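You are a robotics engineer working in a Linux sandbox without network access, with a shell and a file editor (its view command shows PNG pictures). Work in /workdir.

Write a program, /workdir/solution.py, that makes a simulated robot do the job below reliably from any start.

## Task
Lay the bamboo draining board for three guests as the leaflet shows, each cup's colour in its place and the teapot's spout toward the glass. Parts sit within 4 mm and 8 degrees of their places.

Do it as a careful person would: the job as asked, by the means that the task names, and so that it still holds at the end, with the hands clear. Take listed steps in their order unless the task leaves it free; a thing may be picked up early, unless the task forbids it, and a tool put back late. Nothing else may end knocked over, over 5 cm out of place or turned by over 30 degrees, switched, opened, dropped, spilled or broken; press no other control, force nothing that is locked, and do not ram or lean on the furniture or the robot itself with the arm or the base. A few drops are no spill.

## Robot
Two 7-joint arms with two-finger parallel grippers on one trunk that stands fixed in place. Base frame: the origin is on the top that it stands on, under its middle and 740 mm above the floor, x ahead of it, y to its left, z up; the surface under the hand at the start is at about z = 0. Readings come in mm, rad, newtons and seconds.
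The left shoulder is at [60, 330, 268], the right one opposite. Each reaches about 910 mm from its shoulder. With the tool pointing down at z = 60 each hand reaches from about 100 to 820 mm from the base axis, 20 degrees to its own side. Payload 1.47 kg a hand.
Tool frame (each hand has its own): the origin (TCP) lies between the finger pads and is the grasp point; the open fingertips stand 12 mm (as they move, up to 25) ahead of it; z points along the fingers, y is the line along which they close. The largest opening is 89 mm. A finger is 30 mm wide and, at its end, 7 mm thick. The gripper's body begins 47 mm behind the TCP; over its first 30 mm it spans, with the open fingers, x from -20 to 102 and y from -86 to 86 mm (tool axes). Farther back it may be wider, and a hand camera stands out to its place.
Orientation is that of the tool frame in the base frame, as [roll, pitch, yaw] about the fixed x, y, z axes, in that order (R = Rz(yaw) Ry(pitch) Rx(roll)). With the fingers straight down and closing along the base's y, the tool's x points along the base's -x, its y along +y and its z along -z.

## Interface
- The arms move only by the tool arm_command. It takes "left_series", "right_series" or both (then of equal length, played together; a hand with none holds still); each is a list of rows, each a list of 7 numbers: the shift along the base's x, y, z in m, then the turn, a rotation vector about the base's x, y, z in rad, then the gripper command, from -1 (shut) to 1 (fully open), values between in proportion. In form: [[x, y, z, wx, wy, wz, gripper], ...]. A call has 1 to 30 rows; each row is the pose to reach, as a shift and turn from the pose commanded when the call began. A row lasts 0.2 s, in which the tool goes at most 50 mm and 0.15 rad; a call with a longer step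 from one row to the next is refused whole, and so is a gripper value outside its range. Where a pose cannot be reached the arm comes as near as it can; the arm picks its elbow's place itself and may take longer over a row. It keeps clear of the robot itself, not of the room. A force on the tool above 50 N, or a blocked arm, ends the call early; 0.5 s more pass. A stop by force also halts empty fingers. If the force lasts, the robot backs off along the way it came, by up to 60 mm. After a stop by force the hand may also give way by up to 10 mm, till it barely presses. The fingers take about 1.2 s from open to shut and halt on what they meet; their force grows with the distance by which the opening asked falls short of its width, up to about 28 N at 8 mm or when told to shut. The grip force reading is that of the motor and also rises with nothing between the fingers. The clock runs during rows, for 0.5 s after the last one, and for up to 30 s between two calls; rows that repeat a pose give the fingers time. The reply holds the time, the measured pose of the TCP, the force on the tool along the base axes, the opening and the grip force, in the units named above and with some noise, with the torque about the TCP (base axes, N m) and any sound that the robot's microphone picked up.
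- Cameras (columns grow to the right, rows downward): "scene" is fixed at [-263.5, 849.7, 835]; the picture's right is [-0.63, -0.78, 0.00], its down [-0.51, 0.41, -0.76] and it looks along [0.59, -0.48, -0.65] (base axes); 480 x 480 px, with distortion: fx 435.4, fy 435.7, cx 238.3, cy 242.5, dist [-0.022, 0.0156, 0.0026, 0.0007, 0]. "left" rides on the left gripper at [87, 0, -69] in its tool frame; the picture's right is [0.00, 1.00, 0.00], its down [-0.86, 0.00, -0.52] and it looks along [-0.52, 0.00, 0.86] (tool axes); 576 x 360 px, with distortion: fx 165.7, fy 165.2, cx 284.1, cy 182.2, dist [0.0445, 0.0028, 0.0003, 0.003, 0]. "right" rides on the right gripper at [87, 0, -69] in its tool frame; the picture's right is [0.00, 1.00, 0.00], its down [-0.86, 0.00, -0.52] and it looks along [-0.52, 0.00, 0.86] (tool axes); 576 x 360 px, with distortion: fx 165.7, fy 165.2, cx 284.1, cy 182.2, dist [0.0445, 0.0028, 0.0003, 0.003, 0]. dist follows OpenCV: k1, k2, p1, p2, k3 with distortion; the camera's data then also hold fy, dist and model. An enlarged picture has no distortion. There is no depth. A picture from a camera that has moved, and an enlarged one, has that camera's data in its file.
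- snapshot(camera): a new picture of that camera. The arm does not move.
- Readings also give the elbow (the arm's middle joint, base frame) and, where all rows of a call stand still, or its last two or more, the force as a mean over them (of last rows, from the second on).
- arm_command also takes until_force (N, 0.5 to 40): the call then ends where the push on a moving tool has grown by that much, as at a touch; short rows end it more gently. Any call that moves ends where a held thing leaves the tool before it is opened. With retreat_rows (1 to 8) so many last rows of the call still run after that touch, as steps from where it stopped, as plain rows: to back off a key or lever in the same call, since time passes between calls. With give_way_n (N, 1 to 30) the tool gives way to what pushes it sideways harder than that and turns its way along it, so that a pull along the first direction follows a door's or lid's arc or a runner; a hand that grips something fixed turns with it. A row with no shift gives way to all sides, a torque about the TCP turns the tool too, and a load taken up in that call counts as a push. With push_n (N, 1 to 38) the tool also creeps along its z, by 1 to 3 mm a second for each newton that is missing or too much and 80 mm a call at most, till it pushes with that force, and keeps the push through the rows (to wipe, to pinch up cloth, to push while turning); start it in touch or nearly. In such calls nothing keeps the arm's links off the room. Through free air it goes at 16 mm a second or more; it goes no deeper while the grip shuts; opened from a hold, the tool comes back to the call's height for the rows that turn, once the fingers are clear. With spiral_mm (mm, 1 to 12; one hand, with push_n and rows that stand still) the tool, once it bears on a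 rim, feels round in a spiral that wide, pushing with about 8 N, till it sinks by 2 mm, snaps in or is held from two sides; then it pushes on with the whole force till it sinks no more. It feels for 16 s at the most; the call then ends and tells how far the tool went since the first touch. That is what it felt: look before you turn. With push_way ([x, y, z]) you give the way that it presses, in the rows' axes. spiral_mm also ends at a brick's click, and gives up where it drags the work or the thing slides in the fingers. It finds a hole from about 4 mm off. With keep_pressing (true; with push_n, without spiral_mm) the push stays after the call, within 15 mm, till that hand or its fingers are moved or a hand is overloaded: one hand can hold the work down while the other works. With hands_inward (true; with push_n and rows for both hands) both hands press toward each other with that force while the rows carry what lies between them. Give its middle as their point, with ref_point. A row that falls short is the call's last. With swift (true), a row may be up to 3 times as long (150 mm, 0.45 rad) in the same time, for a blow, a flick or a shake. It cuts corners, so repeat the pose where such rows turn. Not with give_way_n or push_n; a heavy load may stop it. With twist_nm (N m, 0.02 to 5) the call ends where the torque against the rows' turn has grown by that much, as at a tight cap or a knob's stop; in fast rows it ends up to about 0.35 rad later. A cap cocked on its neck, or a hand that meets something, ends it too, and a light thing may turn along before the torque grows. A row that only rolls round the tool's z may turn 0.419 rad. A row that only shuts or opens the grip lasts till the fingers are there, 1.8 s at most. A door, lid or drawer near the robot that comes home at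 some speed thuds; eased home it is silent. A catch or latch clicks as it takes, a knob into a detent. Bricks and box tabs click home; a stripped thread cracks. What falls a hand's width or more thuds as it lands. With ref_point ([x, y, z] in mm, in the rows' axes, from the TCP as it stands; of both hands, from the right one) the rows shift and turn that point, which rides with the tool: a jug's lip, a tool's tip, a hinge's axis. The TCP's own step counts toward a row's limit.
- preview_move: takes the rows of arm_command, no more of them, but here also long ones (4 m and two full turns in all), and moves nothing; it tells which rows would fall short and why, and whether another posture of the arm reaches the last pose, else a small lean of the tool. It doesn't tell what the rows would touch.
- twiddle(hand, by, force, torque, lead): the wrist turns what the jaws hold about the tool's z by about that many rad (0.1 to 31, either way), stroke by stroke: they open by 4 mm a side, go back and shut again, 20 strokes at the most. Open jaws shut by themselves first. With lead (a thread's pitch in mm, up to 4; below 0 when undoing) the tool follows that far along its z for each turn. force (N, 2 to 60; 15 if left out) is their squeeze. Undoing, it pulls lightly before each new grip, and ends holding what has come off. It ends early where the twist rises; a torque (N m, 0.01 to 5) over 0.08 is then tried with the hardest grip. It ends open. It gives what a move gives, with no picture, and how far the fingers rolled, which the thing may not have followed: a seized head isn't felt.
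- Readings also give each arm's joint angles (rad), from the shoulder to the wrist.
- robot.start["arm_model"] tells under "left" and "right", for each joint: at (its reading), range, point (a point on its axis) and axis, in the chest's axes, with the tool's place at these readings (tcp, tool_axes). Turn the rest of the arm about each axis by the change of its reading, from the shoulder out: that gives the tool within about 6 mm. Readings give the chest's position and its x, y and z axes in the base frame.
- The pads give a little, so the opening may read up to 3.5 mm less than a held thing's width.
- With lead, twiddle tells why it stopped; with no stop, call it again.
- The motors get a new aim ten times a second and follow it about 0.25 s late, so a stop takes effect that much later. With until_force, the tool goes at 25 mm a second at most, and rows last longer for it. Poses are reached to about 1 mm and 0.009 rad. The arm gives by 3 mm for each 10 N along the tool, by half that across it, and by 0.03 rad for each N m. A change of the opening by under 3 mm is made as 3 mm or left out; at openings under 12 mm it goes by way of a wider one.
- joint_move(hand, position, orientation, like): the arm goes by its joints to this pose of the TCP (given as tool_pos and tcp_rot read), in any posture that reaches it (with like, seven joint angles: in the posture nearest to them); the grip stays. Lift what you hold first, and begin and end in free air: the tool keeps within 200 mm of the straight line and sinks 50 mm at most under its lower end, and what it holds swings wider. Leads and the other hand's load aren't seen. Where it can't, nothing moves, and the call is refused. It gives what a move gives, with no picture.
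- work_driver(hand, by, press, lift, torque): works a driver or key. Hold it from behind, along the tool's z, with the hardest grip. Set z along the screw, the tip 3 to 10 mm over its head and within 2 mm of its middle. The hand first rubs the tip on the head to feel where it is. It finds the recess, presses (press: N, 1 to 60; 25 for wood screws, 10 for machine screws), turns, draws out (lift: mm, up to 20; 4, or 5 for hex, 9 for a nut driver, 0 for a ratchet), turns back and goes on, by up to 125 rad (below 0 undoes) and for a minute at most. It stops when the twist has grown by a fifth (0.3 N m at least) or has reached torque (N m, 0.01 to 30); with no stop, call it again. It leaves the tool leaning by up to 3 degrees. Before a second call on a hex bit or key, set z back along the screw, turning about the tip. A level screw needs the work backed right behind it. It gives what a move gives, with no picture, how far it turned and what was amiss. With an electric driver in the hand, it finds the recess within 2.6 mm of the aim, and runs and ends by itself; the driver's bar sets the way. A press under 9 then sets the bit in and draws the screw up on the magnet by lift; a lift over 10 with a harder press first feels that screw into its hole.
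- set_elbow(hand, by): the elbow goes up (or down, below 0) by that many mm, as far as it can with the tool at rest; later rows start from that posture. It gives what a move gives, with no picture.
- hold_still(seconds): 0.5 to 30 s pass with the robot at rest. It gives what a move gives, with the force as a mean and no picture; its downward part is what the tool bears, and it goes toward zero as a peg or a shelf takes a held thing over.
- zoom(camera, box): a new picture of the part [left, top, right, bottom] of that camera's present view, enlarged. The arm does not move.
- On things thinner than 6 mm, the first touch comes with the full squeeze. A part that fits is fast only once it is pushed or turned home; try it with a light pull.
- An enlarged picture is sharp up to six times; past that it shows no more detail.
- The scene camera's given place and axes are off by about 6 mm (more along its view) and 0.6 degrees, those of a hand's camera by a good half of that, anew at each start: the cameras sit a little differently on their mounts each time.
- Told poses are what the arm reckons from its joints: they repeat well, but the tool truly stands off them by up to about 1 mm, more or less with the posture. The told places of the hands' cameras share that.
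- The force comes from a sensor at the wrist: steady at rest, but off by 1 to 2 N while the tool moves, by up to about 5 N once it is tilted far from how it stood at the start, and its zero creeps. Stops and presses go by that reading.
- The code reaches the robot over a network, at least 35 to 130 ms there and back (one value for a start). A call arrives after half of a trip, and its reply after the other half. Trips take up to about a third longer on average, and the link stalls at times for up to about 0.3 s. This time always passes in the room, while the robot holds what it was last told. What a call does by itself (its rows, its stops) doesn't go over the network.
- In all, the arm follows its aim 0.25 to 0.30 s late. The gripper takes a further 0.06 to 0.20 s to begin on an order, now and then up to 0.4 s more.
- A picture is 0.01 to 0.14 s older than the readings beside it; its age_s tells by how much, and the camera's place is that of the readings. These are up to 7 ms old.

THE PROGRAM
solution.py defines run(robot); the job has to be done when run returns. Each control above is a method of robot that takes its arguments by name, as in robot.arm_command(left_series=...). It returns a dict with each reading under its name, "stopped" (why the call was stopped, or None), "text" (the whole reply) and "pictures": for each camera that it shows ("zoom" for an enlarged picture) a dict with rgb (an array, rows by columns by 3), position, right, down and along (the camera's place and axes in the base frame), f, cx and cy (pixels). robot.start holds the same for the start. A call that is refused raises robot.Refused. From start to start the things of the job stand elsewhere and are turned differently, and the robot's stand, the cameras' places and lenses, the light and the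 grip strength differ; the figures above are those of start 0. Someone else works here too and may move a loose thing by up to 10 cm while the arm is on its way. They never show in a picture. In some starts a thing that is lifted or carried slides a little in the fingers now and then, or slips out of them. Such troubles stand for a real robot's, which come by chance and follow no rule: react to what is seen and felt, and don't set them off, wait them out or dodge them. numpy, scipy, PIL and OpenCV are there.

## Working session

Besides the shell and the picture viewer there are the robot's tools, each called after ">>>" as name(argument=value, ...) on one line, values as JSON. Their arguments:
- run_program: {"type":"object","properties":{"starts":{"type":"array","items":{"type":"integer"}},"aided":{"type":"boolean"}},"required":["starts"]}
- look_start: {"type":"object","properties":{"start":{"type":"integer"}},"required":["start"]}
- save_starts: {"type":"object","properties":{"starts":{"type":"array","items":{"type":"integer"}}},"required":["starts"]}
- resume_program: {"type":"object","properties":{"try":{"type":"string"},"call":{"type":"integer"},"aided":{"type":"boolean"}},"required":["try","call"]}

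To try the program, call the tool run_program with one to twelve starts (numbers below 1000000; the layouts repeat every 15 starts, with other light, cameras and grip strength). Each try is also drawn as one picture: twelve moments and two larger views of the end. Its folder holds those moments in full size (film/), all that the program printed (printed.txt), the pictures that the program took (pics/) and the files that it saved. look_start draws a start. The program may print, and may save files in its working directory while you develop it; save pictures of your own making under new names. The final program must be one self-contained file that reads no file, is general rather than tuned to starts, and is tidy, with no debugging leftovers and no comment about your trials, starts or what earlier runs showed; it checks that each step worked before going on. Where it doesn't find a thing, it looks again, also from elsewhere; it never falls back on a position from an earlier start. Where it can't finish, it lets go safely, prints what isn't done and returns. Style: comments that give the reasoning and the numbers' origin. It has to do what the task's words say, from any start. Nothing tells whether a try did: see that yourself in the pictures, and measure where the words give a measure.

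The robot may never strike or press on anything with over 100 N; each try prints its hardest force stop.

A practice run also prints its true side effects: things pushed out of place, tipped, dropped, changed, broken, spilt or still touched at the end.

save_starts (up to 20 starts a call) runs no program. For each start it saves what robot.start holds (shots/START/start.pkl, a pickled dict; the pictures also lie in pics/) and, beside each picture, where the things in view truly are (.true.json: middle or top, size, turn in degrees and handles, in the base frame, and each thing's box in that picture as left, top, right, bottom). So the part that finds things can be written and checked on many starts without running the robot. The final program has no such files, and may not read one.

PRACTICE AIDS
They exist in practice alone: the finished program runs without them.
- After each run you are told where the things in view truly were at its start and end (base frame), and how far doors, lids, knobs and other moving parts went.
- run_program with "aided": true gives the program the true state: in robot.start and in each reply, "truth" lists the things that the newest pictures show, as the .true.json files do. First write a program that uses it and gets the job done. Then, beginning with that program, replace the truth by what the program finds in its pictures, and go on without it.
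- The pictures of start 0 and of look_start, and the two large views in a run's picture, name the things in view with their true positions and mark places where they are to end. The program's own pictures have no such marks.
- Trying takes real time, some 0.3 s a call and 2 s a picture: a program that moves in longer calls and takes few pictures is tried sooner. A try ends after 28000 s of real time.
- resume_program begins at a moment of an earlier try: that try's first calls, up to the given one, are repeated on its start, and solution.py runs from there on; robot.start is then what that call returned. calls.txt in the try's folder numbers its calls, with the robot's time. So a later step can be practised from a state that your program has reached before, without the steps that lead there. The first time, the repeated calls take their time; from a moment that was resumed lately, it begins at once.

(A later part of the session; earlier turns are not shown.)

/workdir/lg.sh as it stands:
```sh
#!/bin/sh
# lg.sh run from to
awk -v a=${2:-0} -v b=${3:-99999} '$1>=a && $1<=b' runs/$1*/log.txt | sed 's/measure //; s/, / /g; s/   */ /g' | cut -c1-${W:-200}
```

```bash
cd /workdir; W=250 ./lg.sh 029_start204 120 230 | grep -vE "inspect|moved \[" | head -40; ls runs/029_start204; grep -n "joint_move" runs/029_start204/calls.txt | sed -n 1,3p
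```

```text
 138.1 travel left [[330.0 0.9 450.0 0.0 0.0] [450.03 -1.34 103.79 -0.49 -0.79]]
 143.2 STOPPED joint_move stopped (left hand): the force on the tool passed its limit at 50 N (the readings are from after the stop); the commanded pose is now the measured one
 143.2 TROUBLE tumble the left arm stopped on its way
 143.2 travel left [[428.31 -0.83 124.0 -0.55 -0.38] [535.01 -1.13 124.0 -1.75 -0.79]]
 156.8 gripped 57.2 offset [-16.25 -0.08 25.16]
 158.0 travel left [[534.95 -1.13 274.56 -1.75 -0.79] [330.0 -1.13 274.56 -1.75 -0.79] [330.0 0.68 274.56 0.0 1.8] [411.49 0.68 274.56 0.0 1.8]]
 181.1 REFUSED joint_move it found no way there; nothing moved {'position': [380.0 588.71 274.56] 'orientation': [0.0 1.34 -2.46]}
 184.4 REFUSED joint_move it found no way there; nothing moved {'position': [380.0 588.71 282.78] 'orientation': [0.0 1.34 -2.46]}
 184.4 TROUBLE tumble the left arm finds no way
 184.4 travel left [[330.0 0.4 282.78 0.0 1.8] [405.69 0.69 104.27 -0.43 -0.79]]
 198.8 over [-0.36 -0.06 2.13] tool err [-0.37 -0.06 0.13]
 200.3 down [-0.16 -0.26 -0.37] True
 202.5 left [-0.16 -0.26 0.0] home False
 204.2 travel left [[405.39 0.69 96.4 -0.42 -0.79] [463.21 0.18 102.46 -0.7 -0.79]]
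 216.2 gripped 41.2 offset [-16.48 0.52 28.39]
 217.4 travel left [[463.14 0.18 156.14 -0.7 -0.79] [415.72 0.42 156.14 -0.5 1.2]]
 229.1 DROP lid angle 113.75 z 86.04 strain 1.02 opening 41.2 False
calls.txt
dump.pkl
film
film.png
log.txt
pics
printed.txt
solution.py
3:3 5.4 s joint_move
8:8 9.7 s joint_move
13:13 14.8 s joint_move
```

```bash
cd /workdir; for r in 208 210 217; do echo == $r; grep -E " plan | drag |TROUBLE|STOPPED|DROP|LANDED|REFUSED|candidates|gripped|  down|  left" runs/029_start$r/log.txt | cut -c1-190; done
```

```text
== 208
 109.0    candidates 
 144.1 REFUSED joint_move it found no way there; nothing moved {'position': [435.49, -168.05, 103.79], 'orientation': [3.14, -0.79, -0.0]}
 160.9   gripped 47.9 offset [-16.28, 0.16, 27.34]
 176.1 DROP white tasting cup angle 148.13 z 127.78 strain 0.53 opening 47.9 False
 208.7    candidates [(np.float64(0.81), True, [234.0, -164.0, 1.0])]
 208.7 LANDED thrown white tasting cup ([233.0, -164.0, 18.0], 57) found None
 261.8    candidates [(np.float64(0.83), True, [232.0, -165.0, 1.0])]
 306.8    candidates [(np.float64(0.89), True, [234.0, -164.0, 1.0])]
 361.6    candidates [(np.float64(0.85), True, [234.0, -165.0, 2.0])]
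 410.3    candidates [(np.float64(0.6), False, [230.0, -154.0, -0.0]), (np.float64(0.91), True, [234.0, -163.0, 1.0])]
 410.3 LANDED  then white tasting cup ([233.0, -164.0, 18.0], 57) found up
 455.2   gripped 58.4 offset [-16.53, 0.21, 26.11]
 484.1 DROP sieve angle 148.13 z 127.78 strain 0.53 opening 58.4 False
 516.5    candidates [(np.float64(0.99), False, [304.0, 601.0, 0.0]), (np.float64(0.78), True, [307.0, 604.0, -3.0]), (np.float64(0.61), True, [353.0, 284.0, -8.0])]
 516.5 LANDED thrown sieve ([304.0, 599.0, 13.0], 0) found up
 560.6   gripped 41.6 offset [-17.27, -0.09, 27.9]
 574.4 DROP lid angle 113.75 z 86.04 strain 0.0 opening 41.6 False
 606.5    candidates [(np.float64(0.53), False, [329.0, 226.0, 34.0]), (np.float64(0.55), False, [327.0, 224.0, 30.0]), (np.float64(0.67), True, [481.0, 437.0, 1.0])]
 606.5 LANDED thrown lid ([482.0, 435.0, 13.0], 130) found 0
 606.5 lid plan 0.3 left [426.37, 0.25, 32.48, -0.29, -0.79] None
 634.9 TROUBLE (move) things have moved round the lid
 634.9 TROUBLE things have moved round the lid
 634.9 LANDED  then lid ([482.0, 435.0, 13.0], 130) found 0
 634.9 lid drag left [434.9, 0.25, 51.86, 0.02, 0.0] [18.12, 67.61] tilt 1.8
 683.1    candidates [(np.float64(0.54), False, [326.0, 225.0, 26.0]), (np.float64(0.68), True, [490.0, 443.0, 1.0])]
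 683.1 LANDED  then lid ([490.0, 442.0, 12.0], 130) found 0
 683.1 lid plan 0.68 left [435.64, 0.25, 32.1, 0.19, -0.79] None
 722.8   gripped 41.2 offset [-16.98, -0.37, 29.88]
 725.5 REFUSED joint_move it found no way there; nothing moved {'position': [474.85, 442.34, 124.31], 'orientation': [3.14, -0.32, -0.41]}
 727.7 REFUSED joint_move it found no way there; nothing moved {'position': [379.64, 412.32, 228.76], 'orientation': [3.14, -0.79, 0.43]}
 727.7 REFUSED joint_move it found no way there; nothing moved {'position': [483.55, 447.23, 188.43], 'orientation': [3.14, -0.32, 0.29]}
 727.7 REFUSED joint_move it found no way there; nothing moved {'position': [379.64, 412.32, 228.76], 'orientation': [3.14, -0.79, 0.43]}
 727.7 REFUSED joint_move it found no way there; nothing moved {'position': [481.38, 451.99, 188.41], 'orientation': [3.14, -0.32, 0.64]}
 727.7 REFUSED joint_move it found no way there; nothing moved {'position': [379.64, 412.32, 228.76], 'orientation': [3.14, -0.79, 0.43]}
 727.7 REFUSED joint_move it found no way there; nothing moved {'position': [478.04, 473.0, 188.39], 'orientation': [3.14, -0.32, -0.4]}
 727.7 REFUSED joint_move it found no way there; nothing moved {'position': [379.64, 412.32, 228.76], 'orientation': [3.14, -0.79, 0.43]}
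 727.7 REFUSED joint_move it found no way there; nothing moved {'position': [483.4, 472.21, 188.4], 'orientation': [3.14, -0.32, -0.05]}
 727.7 REFUSED joint_move it found no way there; nothing moved {'position': [379.64, 412.32, 228.76], 'orientation': [3.14, -0.79, 0.43]}
 727.7 REFUSED joint_move it found no way there; nothing moved {'position': [486.84, 476.41, 188.4], 'orientation': [3.14, -0.32, 0.3]}
 727.7 REFUSED joint_move it found no way there; nothing moved {'position': [379.64, 412.32, 228.76], 'orientation': [3.14, -0.79, 0.43]}
 727.7 REFUSED joint_move it found no way there; nothing moved {'position': [479.53, 481.73, 188.39], 'orientation': [3.14, -0.32, 1.01]}
 727.7 REFUSED joint_move it found no way there; nothing moved {'position': [379.64, 412.32, 228.76], 'orientation': [3.14, -0.79, 0.43]}
 727.7 REFUSED joint_move it found no way there; nothing moved {'position': [471.45, 504.49, 188.39], 'orientation': [3.14, -0.32, -0.04]}
 727.7 REFUSED joint_move it found no way there; nothing moved {'position': [379.64, 412.32, 228.76], 'orientation': [3.14, -0.79, 0.43]}
 727.7 REFUSED joint_move it found no way there; nothing moved {'position': [475.15, 508.41, 188.39], 'orientation': [3.14, -0.32, 0.32]}
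 727.7 REFUSED joint_move it found no way there; nothing moved {'position': [379.64, 412.32, 228.76], 'orientation': [3.14, -0.79, 0.43]}
 727.7 REFUSED joint_move it found no way there; nothing moved {'position': [414.38, 547.83, 188.38], 'orientation': [3.14, -0.32, 1.37]}
 727.7 REFUSED joint_move it found no way there; nothing moved {'position': [379.64, 412.32, 228.76], 'orientation': [3.14, -0.79, 0.43]}
 727.7 REFUSED joint_move it found no way there; nothing moved {'position': [424.5, 542.59, 188.36], 'orientation': [3.14, -0.32, 0.33]}
 727.7 REFUSED joint_move it found no way there; nothing moved {'position': [379.64, 412.32, 228.76], 'orientation': [3.14, -0.79, 0.43]}
 727.7 REFUSED joint_move it found no way there; nothing moved {'position': [470.0, 465.2, 150.0], 'orientation': [3.14, -0.79, 0.32]}
 750.3 REFUSED joint_move it found no way there; nothing moved {'position': [379.64, 412.32, 240.0], 'orientation': [3.14, -0.79, 0.43]}
 750.3 REFUSED joint_move it found no way there; nothing moved {'position': [470.0, 465.2, 150.0], 'orientation': [3.14, -0.79, 0.32]}
 750.3 REFUSED joint_move it found no way there; nothing moved {'position': [379.64, 412.32, 240.0], 'orientation': [3.14, -0.79, 0.43]}
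 750.3 REFUSED joint_move it found no way there; nothing moved {'position': [470.0, 465.2, 150.0], 'orientation': [3.14, -0.79, 0.32]}
 750.3 REFUSED joint_move it found no way there; nothing moved {'position': [379.64, 412.32, 240.0], 'orientation': [3.14, -0.79, 0.43]}
 750.3 REFUSED joint_move it found no way there; nothing moved {'position': [470.0, 465.2, 150.0], 'orientation': [3.14, -0.79, 0.32]}
 750.3 REFUSED joint_move it found no way there; nothing moved {'position': [379.64, 412.32, 240.0], 'orientation': [3.14, -0.79, 0.43]}
 750.3 REFUSED joint_move it found no way there; nothing moved {'position': [470.0, 465.2, 150.0], 'orientation': [3.14, -0.79, 0.32]}
 750.3 REFUSED joint_move it found no way there; nothing moved {'position': [379.64, 412.32, 240.0], 'orientation': [3.14, -0.79, 0.43]}
 750.3 REFUSED joint_move it found no way there; nothing moved {'position': [470.0, 465.2, 150.0], 'orientation': [3.14, -0.79, 0.32]}
 750.3 REFUSED joint_move it found no way there; nothing moved {'position': [379.64, 412.32, 240.0], 'orientation': [3.14, -0.79, 0.43]}
 750.3 REFUSED joint_move it found no way there; nothing moved {'position': [470.0, 555.2, 150.0], 'orientation': [3.14, -0.79, 0.5]}
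 750.3 REFUSED joint_move it found no way there; nothing moved {'position': [379.64, 412.32, 240.0], 'orientation': [3.14, -0.79, 0.43]}
 750.3 REFUSED joint_move it found no way there; nothing moved {'position': [470.0, 555.2, 150.0], 'orientation': [3.14, -0.79, 0.5]}
 750.3 REFUSED joint_move it found no way there; nothing moved {'position': [379.64, 412.32, 240.0], 'orientation': [3.14, -0.79, 0.43]}
 750.3 REFUSED joint_move it found no way there; nothing moved {'position': [470.0, 555.2, 150.0], 'orientation': [3.14, -0.79, 0.5]}
 750.3 REFUSED joint_move it found no way there; nothing moved {'position': [379.64, 412.32, 240.0], 'orientation': [3.14, -0.79, 0.43]}
 750.3 REFUSED joint_move it found no way there; nothing moved {'position': [470.0, 555.2, 150.0], 'orientation': [3.14, -0.79, 0.5]}
 750.3 REFUSED joint_move it found no way there; nothing moved {'position': [379.64, 412.32, 240.0], 'orientation': [3.14, -0.79, 0.43]}
 750.3 REFUSED joint_move it found no way there; nothing moved {'position': [470.0, 555.2, 150.0], 'orientation': [3.14, -0.79, 0.5]}
 750.3 REFUSED joint_move it found no way there; nothing moved {'position': [379.64, 412.32, 240.0], 'orientation': [3.14, -0.79, 0.43]}
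 750.3 REFUSED joint_move it found no way there; nothing moved {'position': [470.0, 555.2, 150.0], 'orientation': [3.14, -0.79, 0.5]}
 750.3 REFUSED joint_move it found no way there; nothing moved {'position': [379.64, 412.32, 240.0], 'orientation': [3.14, -0.79, 0.43]}
 750.3 REFUSED joint_move it found no way there; nothing moved {'position': [410.0, 645.2, 150.0], 'orientation': [3.14, -0.79, 0.73]}
 750.3 REFUSED joint_move it found no way there; nothing moved {'position': [379.64, 412.32, 240.0], 'orientation': [3.14, -0.79, 0.43]}
 750.3 REFUSED joint_move it found no way there; nothing moved {'position': [410.0, 645.2, 150.0], 'orientation': [3.14, -0.79, 0.73]}
 750.3 REFUSED joint_move it found no way there; nothing moved {'position': [379.64, 412.32, 240.0], 'orientation': [3.14, -0.79, 0.43]}
 750.3 REFUSED joint_move it found no way there; nothing moved {'position': [410.0, 645.2, 150.0], 'orientation': [3.14, -0.79, 0.73]}
 750.3 REFUSED joint_move it found no way there; nothing moved {'position': [379.64, 412.32, 240.0], 'orientation': [3.14, -0.79, 0.43]}
 750.3 REFUSED joint_move it found no way there; nothing moved {'position': [410.0, 645.2, 150.0], 'orientation': [3.14, -0.79, 0.73]}
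 750.3 REFUSED joint_move it found no way there; nothing moved {'position': [379.64, 412.32, 240.0], 'orientation': [3.14, -0.79, 0.43]}
 750.3 REFUSED joint_move it found no way there; nothing moved {'position': [410.0, 645.2, 150.0], 'orientation': [3.14, -0.79, 0.73]}
 750.3 REFUSED joint_move it found no way there; nothing moved {'position': [379.64, 412.32, 240.0], 'orientation': [3.14, -0.79, 0.43]}
 750.3 REFUSED joint_move it found no way there; nothing moved {'position': [410.0, 645.2, 150.0], 'orientation': [3.14, -0.79, 0.73]}
 750.3 REFUSED joint_move it found no way there; nothing moved {'position': [379.64, 412.32, 240.0], 'orientation': [3.14, -0.79, 0.43]}
 750.3 REFUSED joint_move it found no way there; nothing moved {'position': [230.0, 675.2, 150.0], 'orientation': [3.14, -0.79, 1.11]}
 750.3 REFUSED joint_move it found no way there; nothing moved {'position': [379.64, 412.32, 240.0], 'orientation': [3.14, -0.79, 0.43]}
 750.3 REFUSED joint_move it found no way there; nothing moved {'position': [230.0, 675.2, 150.0], 'orientation': [3.14, -0.79, 1.11]}
 750.3 REFUSED joint_move it found no way there; nothing moved {'position': [379.64, 412.32, 240.0], 'orientation': [3.14, -0.79, 0.43]}
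 750.3 REFUSED joint_move it found no way there; nothing moved {'position': [230.0, 675.2, 150.0], 'orientation': [3.14, -0.79, 1.11]}
 750.3 REFUSED joint_move it found no way there; nothing moved {'position': [379.64, 412.32, 240.0], 'orientation': [3.14, -0.79, 0.43]}
 750.3 REFUSED joint_move it found no way there; nothing moved {'position': [230.0, 675.2, 150.0], 'orientation': [3.14, -0.79, 1.11]}
 750.3 REFUSED joint_move it found no way there; nothing moved {'position': [379.64, 412.32, 240.0], 'orientation': [3.14, -0.79, 0.43]}
 750.3 REFUSED joint_move it found no way there; nothing moved {'position': [230.0, 675.2, 150.0], 'orientation': [3.14, -0.79, 1.11]}
 750.3 REFUSED joint_move it found no way there; nothing moved {'position': [379.64, 412.32, 240.0], 'orientation': [3.14, -0.79, 0.43]}
 750.3 REFUSED joint_move it found no way there; nothing moved {'position': [230.0, 675.2, 150.0], 'orientation': [3.14, -0.79, 1.11]}
 750.3 REFUSED joint_move it found no way there; nothing moved {'position': [379.64, 412.32, 240.0], 'orientation': [3.14, -0.79, 0.43]}
 808.9    candidates [(np.float64(0.5), False, [332.0, 227.0, 34.0]), (np.float64(0.54), False, [331.0, 224.0, 30.0]), (np.float64(0.7), True, [490.0, 443.0, 0.0])]
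 843.2    candidates [(np.float64(0.5), False, [331.0, 224.0, 30.0]), (np.float64(0.69), True, [490.0, 443.0, 1.0])]
 843.2 LANDED  then lid ([491.0, 442.0, 12.0], 130) found 0
 843.2 lid plan 0.65 left [436.48, 0.25, 32.46, 0.19, -0.79] None
 873.6   gripped 41.2 offset [-16.98, 0.22, 29.48]
 876.5 REFUSED joint_move it found no way there; nothing moved {'position': [485.88, 482.27, 123.72], 'orientation': [3.14, -0.32, 0.66]}
 878.3 REFUSED joint_move it found no way there; nothing moved {'position': [379.53, 412.76, 228.32], 'orientation': [3.14, -0.79, 0.46]}
 878.3 REFUSED joint_move it found no way there; nothing moved {'position': [470.0, 465.2, 150.0], 'orientation': [3.14, -0.79, 0.32]}
 880.0 REFUSED joint_move it found no way there; nothing moved {'position': [379.53, 412.76, 240.0], 'orientation': [3.14, -0.79, 0.46]}
 880.0 REFUSED joint_move it found no way there; nothing moved {'position': [470.0, 465.2, 150.0], 'orientation': [3.14, -0.79, 0.32]}
 880.0 REFUSED joint_move it found no way there; nothing moved {'position': [379.53, 412.76, 240.0], 'orientation': [3.14, -0.79, 0.46]}
 880.0 REFUSED joint_move it found no way there; nothing moved {'position': [470.0, 465.2, 150.0], 'orientation': [3.14, -0.79, 0.32]}
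 880.0 REFUSED joint_move it found no way there; nothing moved {'position': [379.53, 412.76, 240.0], 'orientation': [3.14, -0.79, 0.46]}
 880.0 REFUSED joint_move it found no way there; nothing moved {'position': [470.0, 465.2, 150.0], 'orientation': [3.14, -0.79, 0.32]}
 880.0 REFUSED joint_move it found no way there; nothing moved {'position': [379.53, 412.76, 240.0], 'orientation': [3.14, -0.79, 0.46]}
 880.0 REFUSED joint_move it found no way there; nothing moved {'position': [470.0, 465.2, 150.0], 'orientation': [3.14, -0.79, 0.32]}
 880.0 REFUSED joint_move it found no way there; nothing moved {'position': [379.53, 412.76, 240.0], 'orientation': [3.14, -0.79, 0.46]}
 880.0 REFUSED joint_move it found no way there; nothing moved {'position': [470.0, 465.2, 150.0], 'orientation': [3.14, -0.79, 0.32]}
 880.0 REFUSED joint_move it found no way there; nothing moved {'position': [379.53, 412.76, 240.0], 'orientation': [3.14, -0.79, 0.46]}
 880.0 REFUSED joint_move it found no way there; nothing moved {'position': [470.0, 555.2, 150.0], 'orientation': [3.14, -0.79, 0.5]}
 880.0 REFUSED joint_move it found no way there; nothing moved {'position': [379.53, 412.76, 240.0], 'orientation': [3.14, -0.79, 0.46]}
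 880.0 REFUSED joint_move it found no way there; nothing moved {'position': [470.0, 555.2, 150.0], 'orientation': [3.14, -0.79, 0.5]}
 880.0 REFUSED joint_move it found no way there; nothing moved {'position': [379.53, 412.76, 240.0], 'orientation': [3.14, -0.79, 0.46]}
 880.0 REFUSED joint_move it found no way there; nothing moved {'position': [470.0, 555.2, 150.0], 'orientation': [3.14, -0.79, 0.5]}
 880.0 REFUSED joint_move it found no way there; nothing moved {'position': [379.53, 412.76, 240.0], 'orientation': [3.14, -0.79, 0.46]}
 880.0 REFUSED joint_move it found no way there; nothing moved {'position': [470.0, 555.2, 150.0], 'orientation': [3.14, -0.79, 0.5]}
 880.0 REFUSED joint_move it found no way there; nothing moved {'position': [379.53, 412.76, 240.0], 'orientation': [3.14, -0.79, 0.46]}
 880.0 REFUSED joint_move it found no way there; nothing moved {'position': [470.0, 555.2, 150.0], 'orientation': [3.14, -0.79, 0.5]}
 880.0 REFUSED joint_move it found no way there; nothing moved {'position': [379.53, 412.76, 240.0], 'orientation': [3.14, -0.79, 0.46]}
 880.0 REFUSED joint_move it found no way there; nothing moved {'position': [470.0, 555.2, 150.0], 'orientation': [3.14, -0.79, 0.5]}
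 880.0 REFUSED joint_move it found no way there; nothing moved {'position': [379.53, 412.76, 240.0], 'orientation': [3.14, -0.79, 0.46]}
 880.0 REFUSED joint_move it found no way there; nothing moved {'position': [410.0, 645.2, 150.0], 'orientation': [3.14, -0.79, 0.73]}
 880.0 REFUSED joint_move it found no way there; nothing moved {'position': [379.53, 412.76, 240.0], 'orientation': [3.14, -0.79, 0.46]}
 880.0 REFUSED joint_move it found no way there; nothing moved {'position': [410.0, 645.2, 150.0], 'orientation': [3.14, -0.79, 0.73]}
 880.0 REFUSED joint_move it found no way there; nothing moved {'position': [379.53, 412.76, 240.0], 'orientation': [3.14, -0.79, 0.46]}
 880.0 REFUSED joint_move it found no way there; nothing moved {'position': [410.0, 645.2, 150.0], 'orientation': [3.14, -0.79, 0.73]}
 880.0 REFUSED joint_move it found no way there; nothing moved {'position': [379.53, 412.76, 240.0], 'orientation': [3.14, -0.79, 0.46]}
 880.0 REFUSED joint_move it found no way there; nothing moved {'position': [410.0, 645.2, 150.0], 'orientation': [3.14, -0.79, 0.73]}
 880.0 REFUSED joint_move it found no way there; nothing moved {'position': [379.53, 412.76, 240.0], 'orientation': [3.14, -0.79, 0.46]}
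 880.0 REFUSED joint_move it found no way there; nothing moved {'position': [410.0, 645.2, 150.0], 'orientation': [3.14, -0.79, 0.73]}
 880.0 REFUSED joint_move it found no way there; nothing moved {'position': [379.53, 412.76, 240.0], 'orientation': [3.14, -0.79, 0.46]}
 880.0 REFUSED joint_move it found no way there; nothing moved {'position': [410.0, 645.2, 150.0], 'orientation': [3.14, -0.79, 0.73]}
 880.0 REFUSED joint_move it found no way there; nothing moved {'position': [379.53, 412.76, 240.0], 'orientation': [3.14, -0.79, 0.46]}
 880.0 REFUSED joint_move it found no way there; nothing moved {'position': [230.0, 675.2, 150.0], 'orientation': [3.14, -0.79, 1.11]}
 880.0 REFUSED joint_move it found no way there; nothing moved {'position': [379.53, 412.76, 240.0], 'orientation': [3.14, -0.79, 0.46]}
 880.0 REFUSED joint_move it found no way there; nothing moved {'position': [230.0, 675.2, 150.0], 'orientation': [3.14, -0.79, 1.11]}
 880.0 REFUSED joint_move it found no way there; nothing moved {'position': [379.53, 412.76, 240.0], 'orientation': [3.14, -0.79, 0.46]}
 880.0 REFUSED joint_move it found no way there; nothing moved {'position': [230.0, 675.2, 150.0], 'orientation': [3.14, -0.79, 1.11]}
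 880.0 REFUSED joint_move it found no way there; nothing moved {'position': [379.53, 412.76, 240.0], 'orientation': [3.14, -0.79, 0.46]}
 880.0 REFUSED joint_move it found no way there; nothing moved {'position': [230.0, 675.2, 150.0], 'orientation': [3.14, -0.79, 1.11]}
 880.0 REFUSED joint_move it found no way there; nothing moved {'position': [379.53, 412.76, 240.0], 'orientation': [3.14, -0.79, 0.46]}
 880.0 REFUSED joint_move it found no way there; nothing moved {'position': [230.0, 675.2, 150.0], 'orientation': [3.14, -0.79, 1.11]}
 880.0 REFUSED joint_move it found no way there; nothing moved {'position': [379.53, 412.76, 240.0], 'orientation': [3.14, -0.79, 0.46]}
 880.0 REFUSED joint_move it found no way there; nothing moved {'position': [230.0, 675.2, 150.0], 'orientation': [3.14, -0.79, 1.11]}
 880.0 REFUSED joint_move it found no way there; nothing moved {'position': [379.53, 412.76, 240.0], 'orientation': [3.14, -0.79, 0.46]}
 932.6    candidates [(np.float64(0.52), False, [331.0, 226.0, 33.0]), (np.float64(0.54), False, [331.0, 224.0, 30.0]), (np.float64(0.7), True, [491.0, 444.0, 0.0])]
 966.1    candidates [(np.float64(0.51), False, [332.0, 224.0, 31.0]), (np.float64(0.69), True, [490.0, 444.0, 1.0])]
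 966.1 LANDED  then lid ([491.0, 443.0, 12.0], 130) found 0
 966.1 lid plan 0.58 left [436.82, 0.26, 32.95, 0.21, -0.79] None
 995.4   gripped 41.2 offset [-17.05, 0.4, 29.02]
1036.4    candidates [(np.float64(0.56), False, [334.0, 225.0, 33.0]), (np.float64(0.54), False, [332.0, 225.0, 31.0]), (np.float64(0.7), True, [478.0, 469.0, 1.0]), (np.float64(0.66), True,
1071.7    candidates [(np.float64(0.5), False, [331.0, 225.0, 31.0]), (np.float64(0.52), False, [331.0, 225.0, 30.0]), (np.float64(0.69), True, [478.0, 469.0, 1.0]), (np.float64(0.66), True,
1071.7 LANDED  then lid ([478.0, 468.0, 12.0], 130) found 0
1071.7 lid plan 0.61 left [431.47, 0.32, 32.1, -0.01, -0.79] None
1103.1   gripped 41.2 offset [-16.34, 0.28, 28.31]
1105.7 REFUSED joint_move it found no way there; nothing moved {'position': [477.41, 470.51, 123.3], 'orientation': [3.14, -0.32, -0.45]}
1126.5   down [0.05, -0.62, 0.37] True
1129.5   left [0.05, -0.62, 0.0] home False
1154.9    candidates [(np.float64(0.89), False, [489.0, 479.0, 0.0]), (np.float64(0.56), False, [332.0, 226.0, 31.0]), (np.float64(0.56), False, [331.0, 225.0, 30.0]), (np.float64(0.64), Tru
1154.9 LANDED  then lid ([489.0, 477.0, 15.0], 0) found up
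== 210
  95.6    candidates 
 131.9    candidates [(np.float64(0.77), False, [550.0, 38.0, 0.0])]
 138.6   gripped 48.5 offset [-16.41, 0.95, 27.55]
 153.7 DROP blue tasting cup angle 148.13 z 127.78 strain 0.97 opening 48.5 False
 182.2    candidates [(np.float64(0.86), True, [149.0, -246.0, -0.0])]
 182.2 LANDED thrown blue tasting cup ([148.0, -245.0, 18.0], 57) found 0
 182.2 blue tasting cup drag right [130.54, 0.76, 69.86, 0.02, 0.35] [35.0, 60.62] tilt 0.08
 239.1    candidates [(np.float64(0.8), True, [150.0, -245.0, -1.0])]
 239.1 LANDED  then blue tasting cup ([149.0, -245.0, 18.0], 57) found 0
 239.1 blue tasting cup drag right [132.18, 0.76, 68.96, 0.02, 0.35] [35.0, 60.62] tilt 0.13
 300.1    candidates [(np.float64(0.84), True, [157.0, -238.0, -2.0])]
 300.1 LANDED  then blue tasting cup ([157.0, -239.0, 18.0], 60) found 0
 300.1 blue tasting cup plan 0.2 right [139.41, 0.61, 32.5, 1.9, -0.79] None
 333.7   gripped 47.4 offset [-9.3, 0.47, 38.79]
 347.4   down [-0.45, 0.06, -0.63] True
 349.7   left [-0.45, 0.06, 0.0] home False
 349.7 LANDED  then blue tasting cup ([229.0, -52.0, 16.0], 0) found up
 372.7   gripped 57.4 offset [-16.17, -0.2, 25.26]
 396.8 DROP sieve angle 148.13 z 127.78 strain 1.07 opening 57.4 False
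 424.4    candidates [(np.float64(0.73), True, [183.0, 689.0, 1.0])]
 424.4 LANDED thrown sieve ([183.0, 688.0, 20.0], 48) found 0
 424.4 sieve plan 0.04 left [369.15, 1.21, 36.0, 0.92, -0.79] None
 472.1   gripped 58.1 offset [-13.47, 0.29, 35.98]
 485.5   down [-0.15, 0.35, 0.14] True
 487.7   left [-0.15, 0.35, 0.0] home False
 487.7 LANDED  then sieve ([199.0, 697.0, 13.0], 0) found up
 502.5   gripped 41.1 offset [-15.27, 0.07, 28.03]
 503.7 TROUBLE tumble no room there for the left hand
 505.3 REFUSED joint_move it found no way there; nothing moved {'position': [461.29, 425.51, 110.91], 'orientation': [3.14, -0.79, 0.26]}
 512.4 REFUSED joint_move it found no way there; nothing moved {'position': [381.15, 406.45, 240.62], 'orientation': [3.14, -0.79, 0.26]}
 522.3   down [-0.08, -0.39, -0.1] True
 524.7   left [-0.08, -0.39, 0.0] home False
== 217
 102.5    candidates 
 148.7   gripped 48.0 offset [-16.57, 0.38, 27.05]
 164.1 DROP blue tasting cup angle 148.13 z 127.78 strain 1.05 opening 48.0 False
 193.9    candidates [(np.float64(0.96), False, [437.0, -241.0, 0.0]), (np.float64(0.57), False, [361.0, -164.0, -0.0]), (np.float64(0.88), True, [435.0, -241.0, 5.0])]
 193.9 LANDED thrown blue tasting cup ([437.0, -241.0, 16.0], 0) found up
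 235.7    candidates []
 265.0    candidates [(np.float64(0.99), False, [355.0, -158.0, 0.0])]
 265.0 TROUBLE tumble the sieve is not where it was
 312.1    candidates [(np.float64(0.99), False, [356.0, -158.0, 0.0])]
 356.1    candidates [(np.float64(0.99), False, [355.0, -158.0, 0.0])]
 415.4    candidates []
 466.2    candidates [(np.float64(0.63), True, [561.0, 77.0, 0.0])]
 519.8    candidates []
 572.6    candidates []
 621.4    candidates []
 662.4    candidates []
 710.5    candidates [(np.float64(0.99), False, [355.0, -158.0, 0.0])]
 759.1    candidates [(np.float64(0.99), False, [355.0, -158.0, 0.0])]
 809.1    candidates []
 843.8    candidates []
 881.4    candidates []
 921.2    candidates []
 957.3    candidates []
 993.2    candidates []
1034.2    candidates [(np.float64(0.99), False, [355.0, -158.0, 0.0])]
1072.0    candidates [(np.float64(0.99), False, [355.0, -157.0, 0.0])]
1121.9    candidates []
1159.3    candidates []
1198.4    candidates [(np.float64(0.5), False, [370.0, 280.0, 21.0])]
1198.4 LANDED  then sieve ([355.0, -158.0, 13.0], 0) found up
1235.4   gripped 41.6 offset [-16.01, 0.34, 28.05]
1247.8 DROP lid angle 113.75 z 86.04 strain 0.51 opening 41.6 False
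1276.7    candidates [(np.float64(0.76), False, [261.0, 740.0, -0.0])]
1276.7 LANDED thrown lid ([262.0, 740.0, 15.0], 0) found up
```

```bash
cd /workdir; W=170 ./lg.sh 029_start217 193 266 | grep -vE "travel" | head -20; echo; W=170 ./lg.sh 029_start208 607 636 | head
```

```text
 193.9 candidates [(np.float64(0.96) False [437.0 -241.0 0.0]) (np.float64(0.57) False [361.0 -164.0 -0.0]) (np.float64(0.88) True [435.0 -241.0 5.0])]
 193.9 find 5 [('blue tasting cup' [361.0 -164.0 -0.0])]
 193.9 LANDED thrown blue tasting cup ([437.0 -241.0 16.0] 0) found up
 235.7 6 blue tasting cup moved [-0.38 6.37 0.0] tilt 0.0 yaw 0.0 sup 0.41 seen 0.68 err [24.0 -48.3 -0.5] ttilt 0
 235.7 7 sieve moved [-5.29 12.58 -0.0] tilt 0.0 yaw 0.0 sup 0.07 seen 0.82 err [48.1 -44.1 0.0] ttilt 0
 235.7 candidates []
 235.7 find 8 [('sieve' None)]
 265.0 candidates [(np.float64(0.99) False [355.0 -158.0 0.0])]
 265.0 find 9 [('sieve' None)]
 265.0 TROUBLE tumble the sieve is not where it was

 634.9 20 green cups' coaster moved [0.2 0.63 0.0] tilt 0.0 yaw 0.02 sup 0.84 seen 0.82 err [0.0 1.7 -0.5] ttilt 0
 634.9 21 lid moved [0.47 0.11 -7.17] tilt 1.8 yaw 1.38 sup 0.77 seen 1.0 err [-0.1 1.2 -2.5] ttilt 130
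 634.9 TROUBLE (move) things have moved round the lid
 634.9 TROUBLE things have moved round the lid
 634.9 LANDED then lid ([482.0 435.0 13.0] 130) found 0
 634.9 lid drag left [434.9 0.25 51.86 0.02 0.0] [18.12 67.61] tilt 1.8
```

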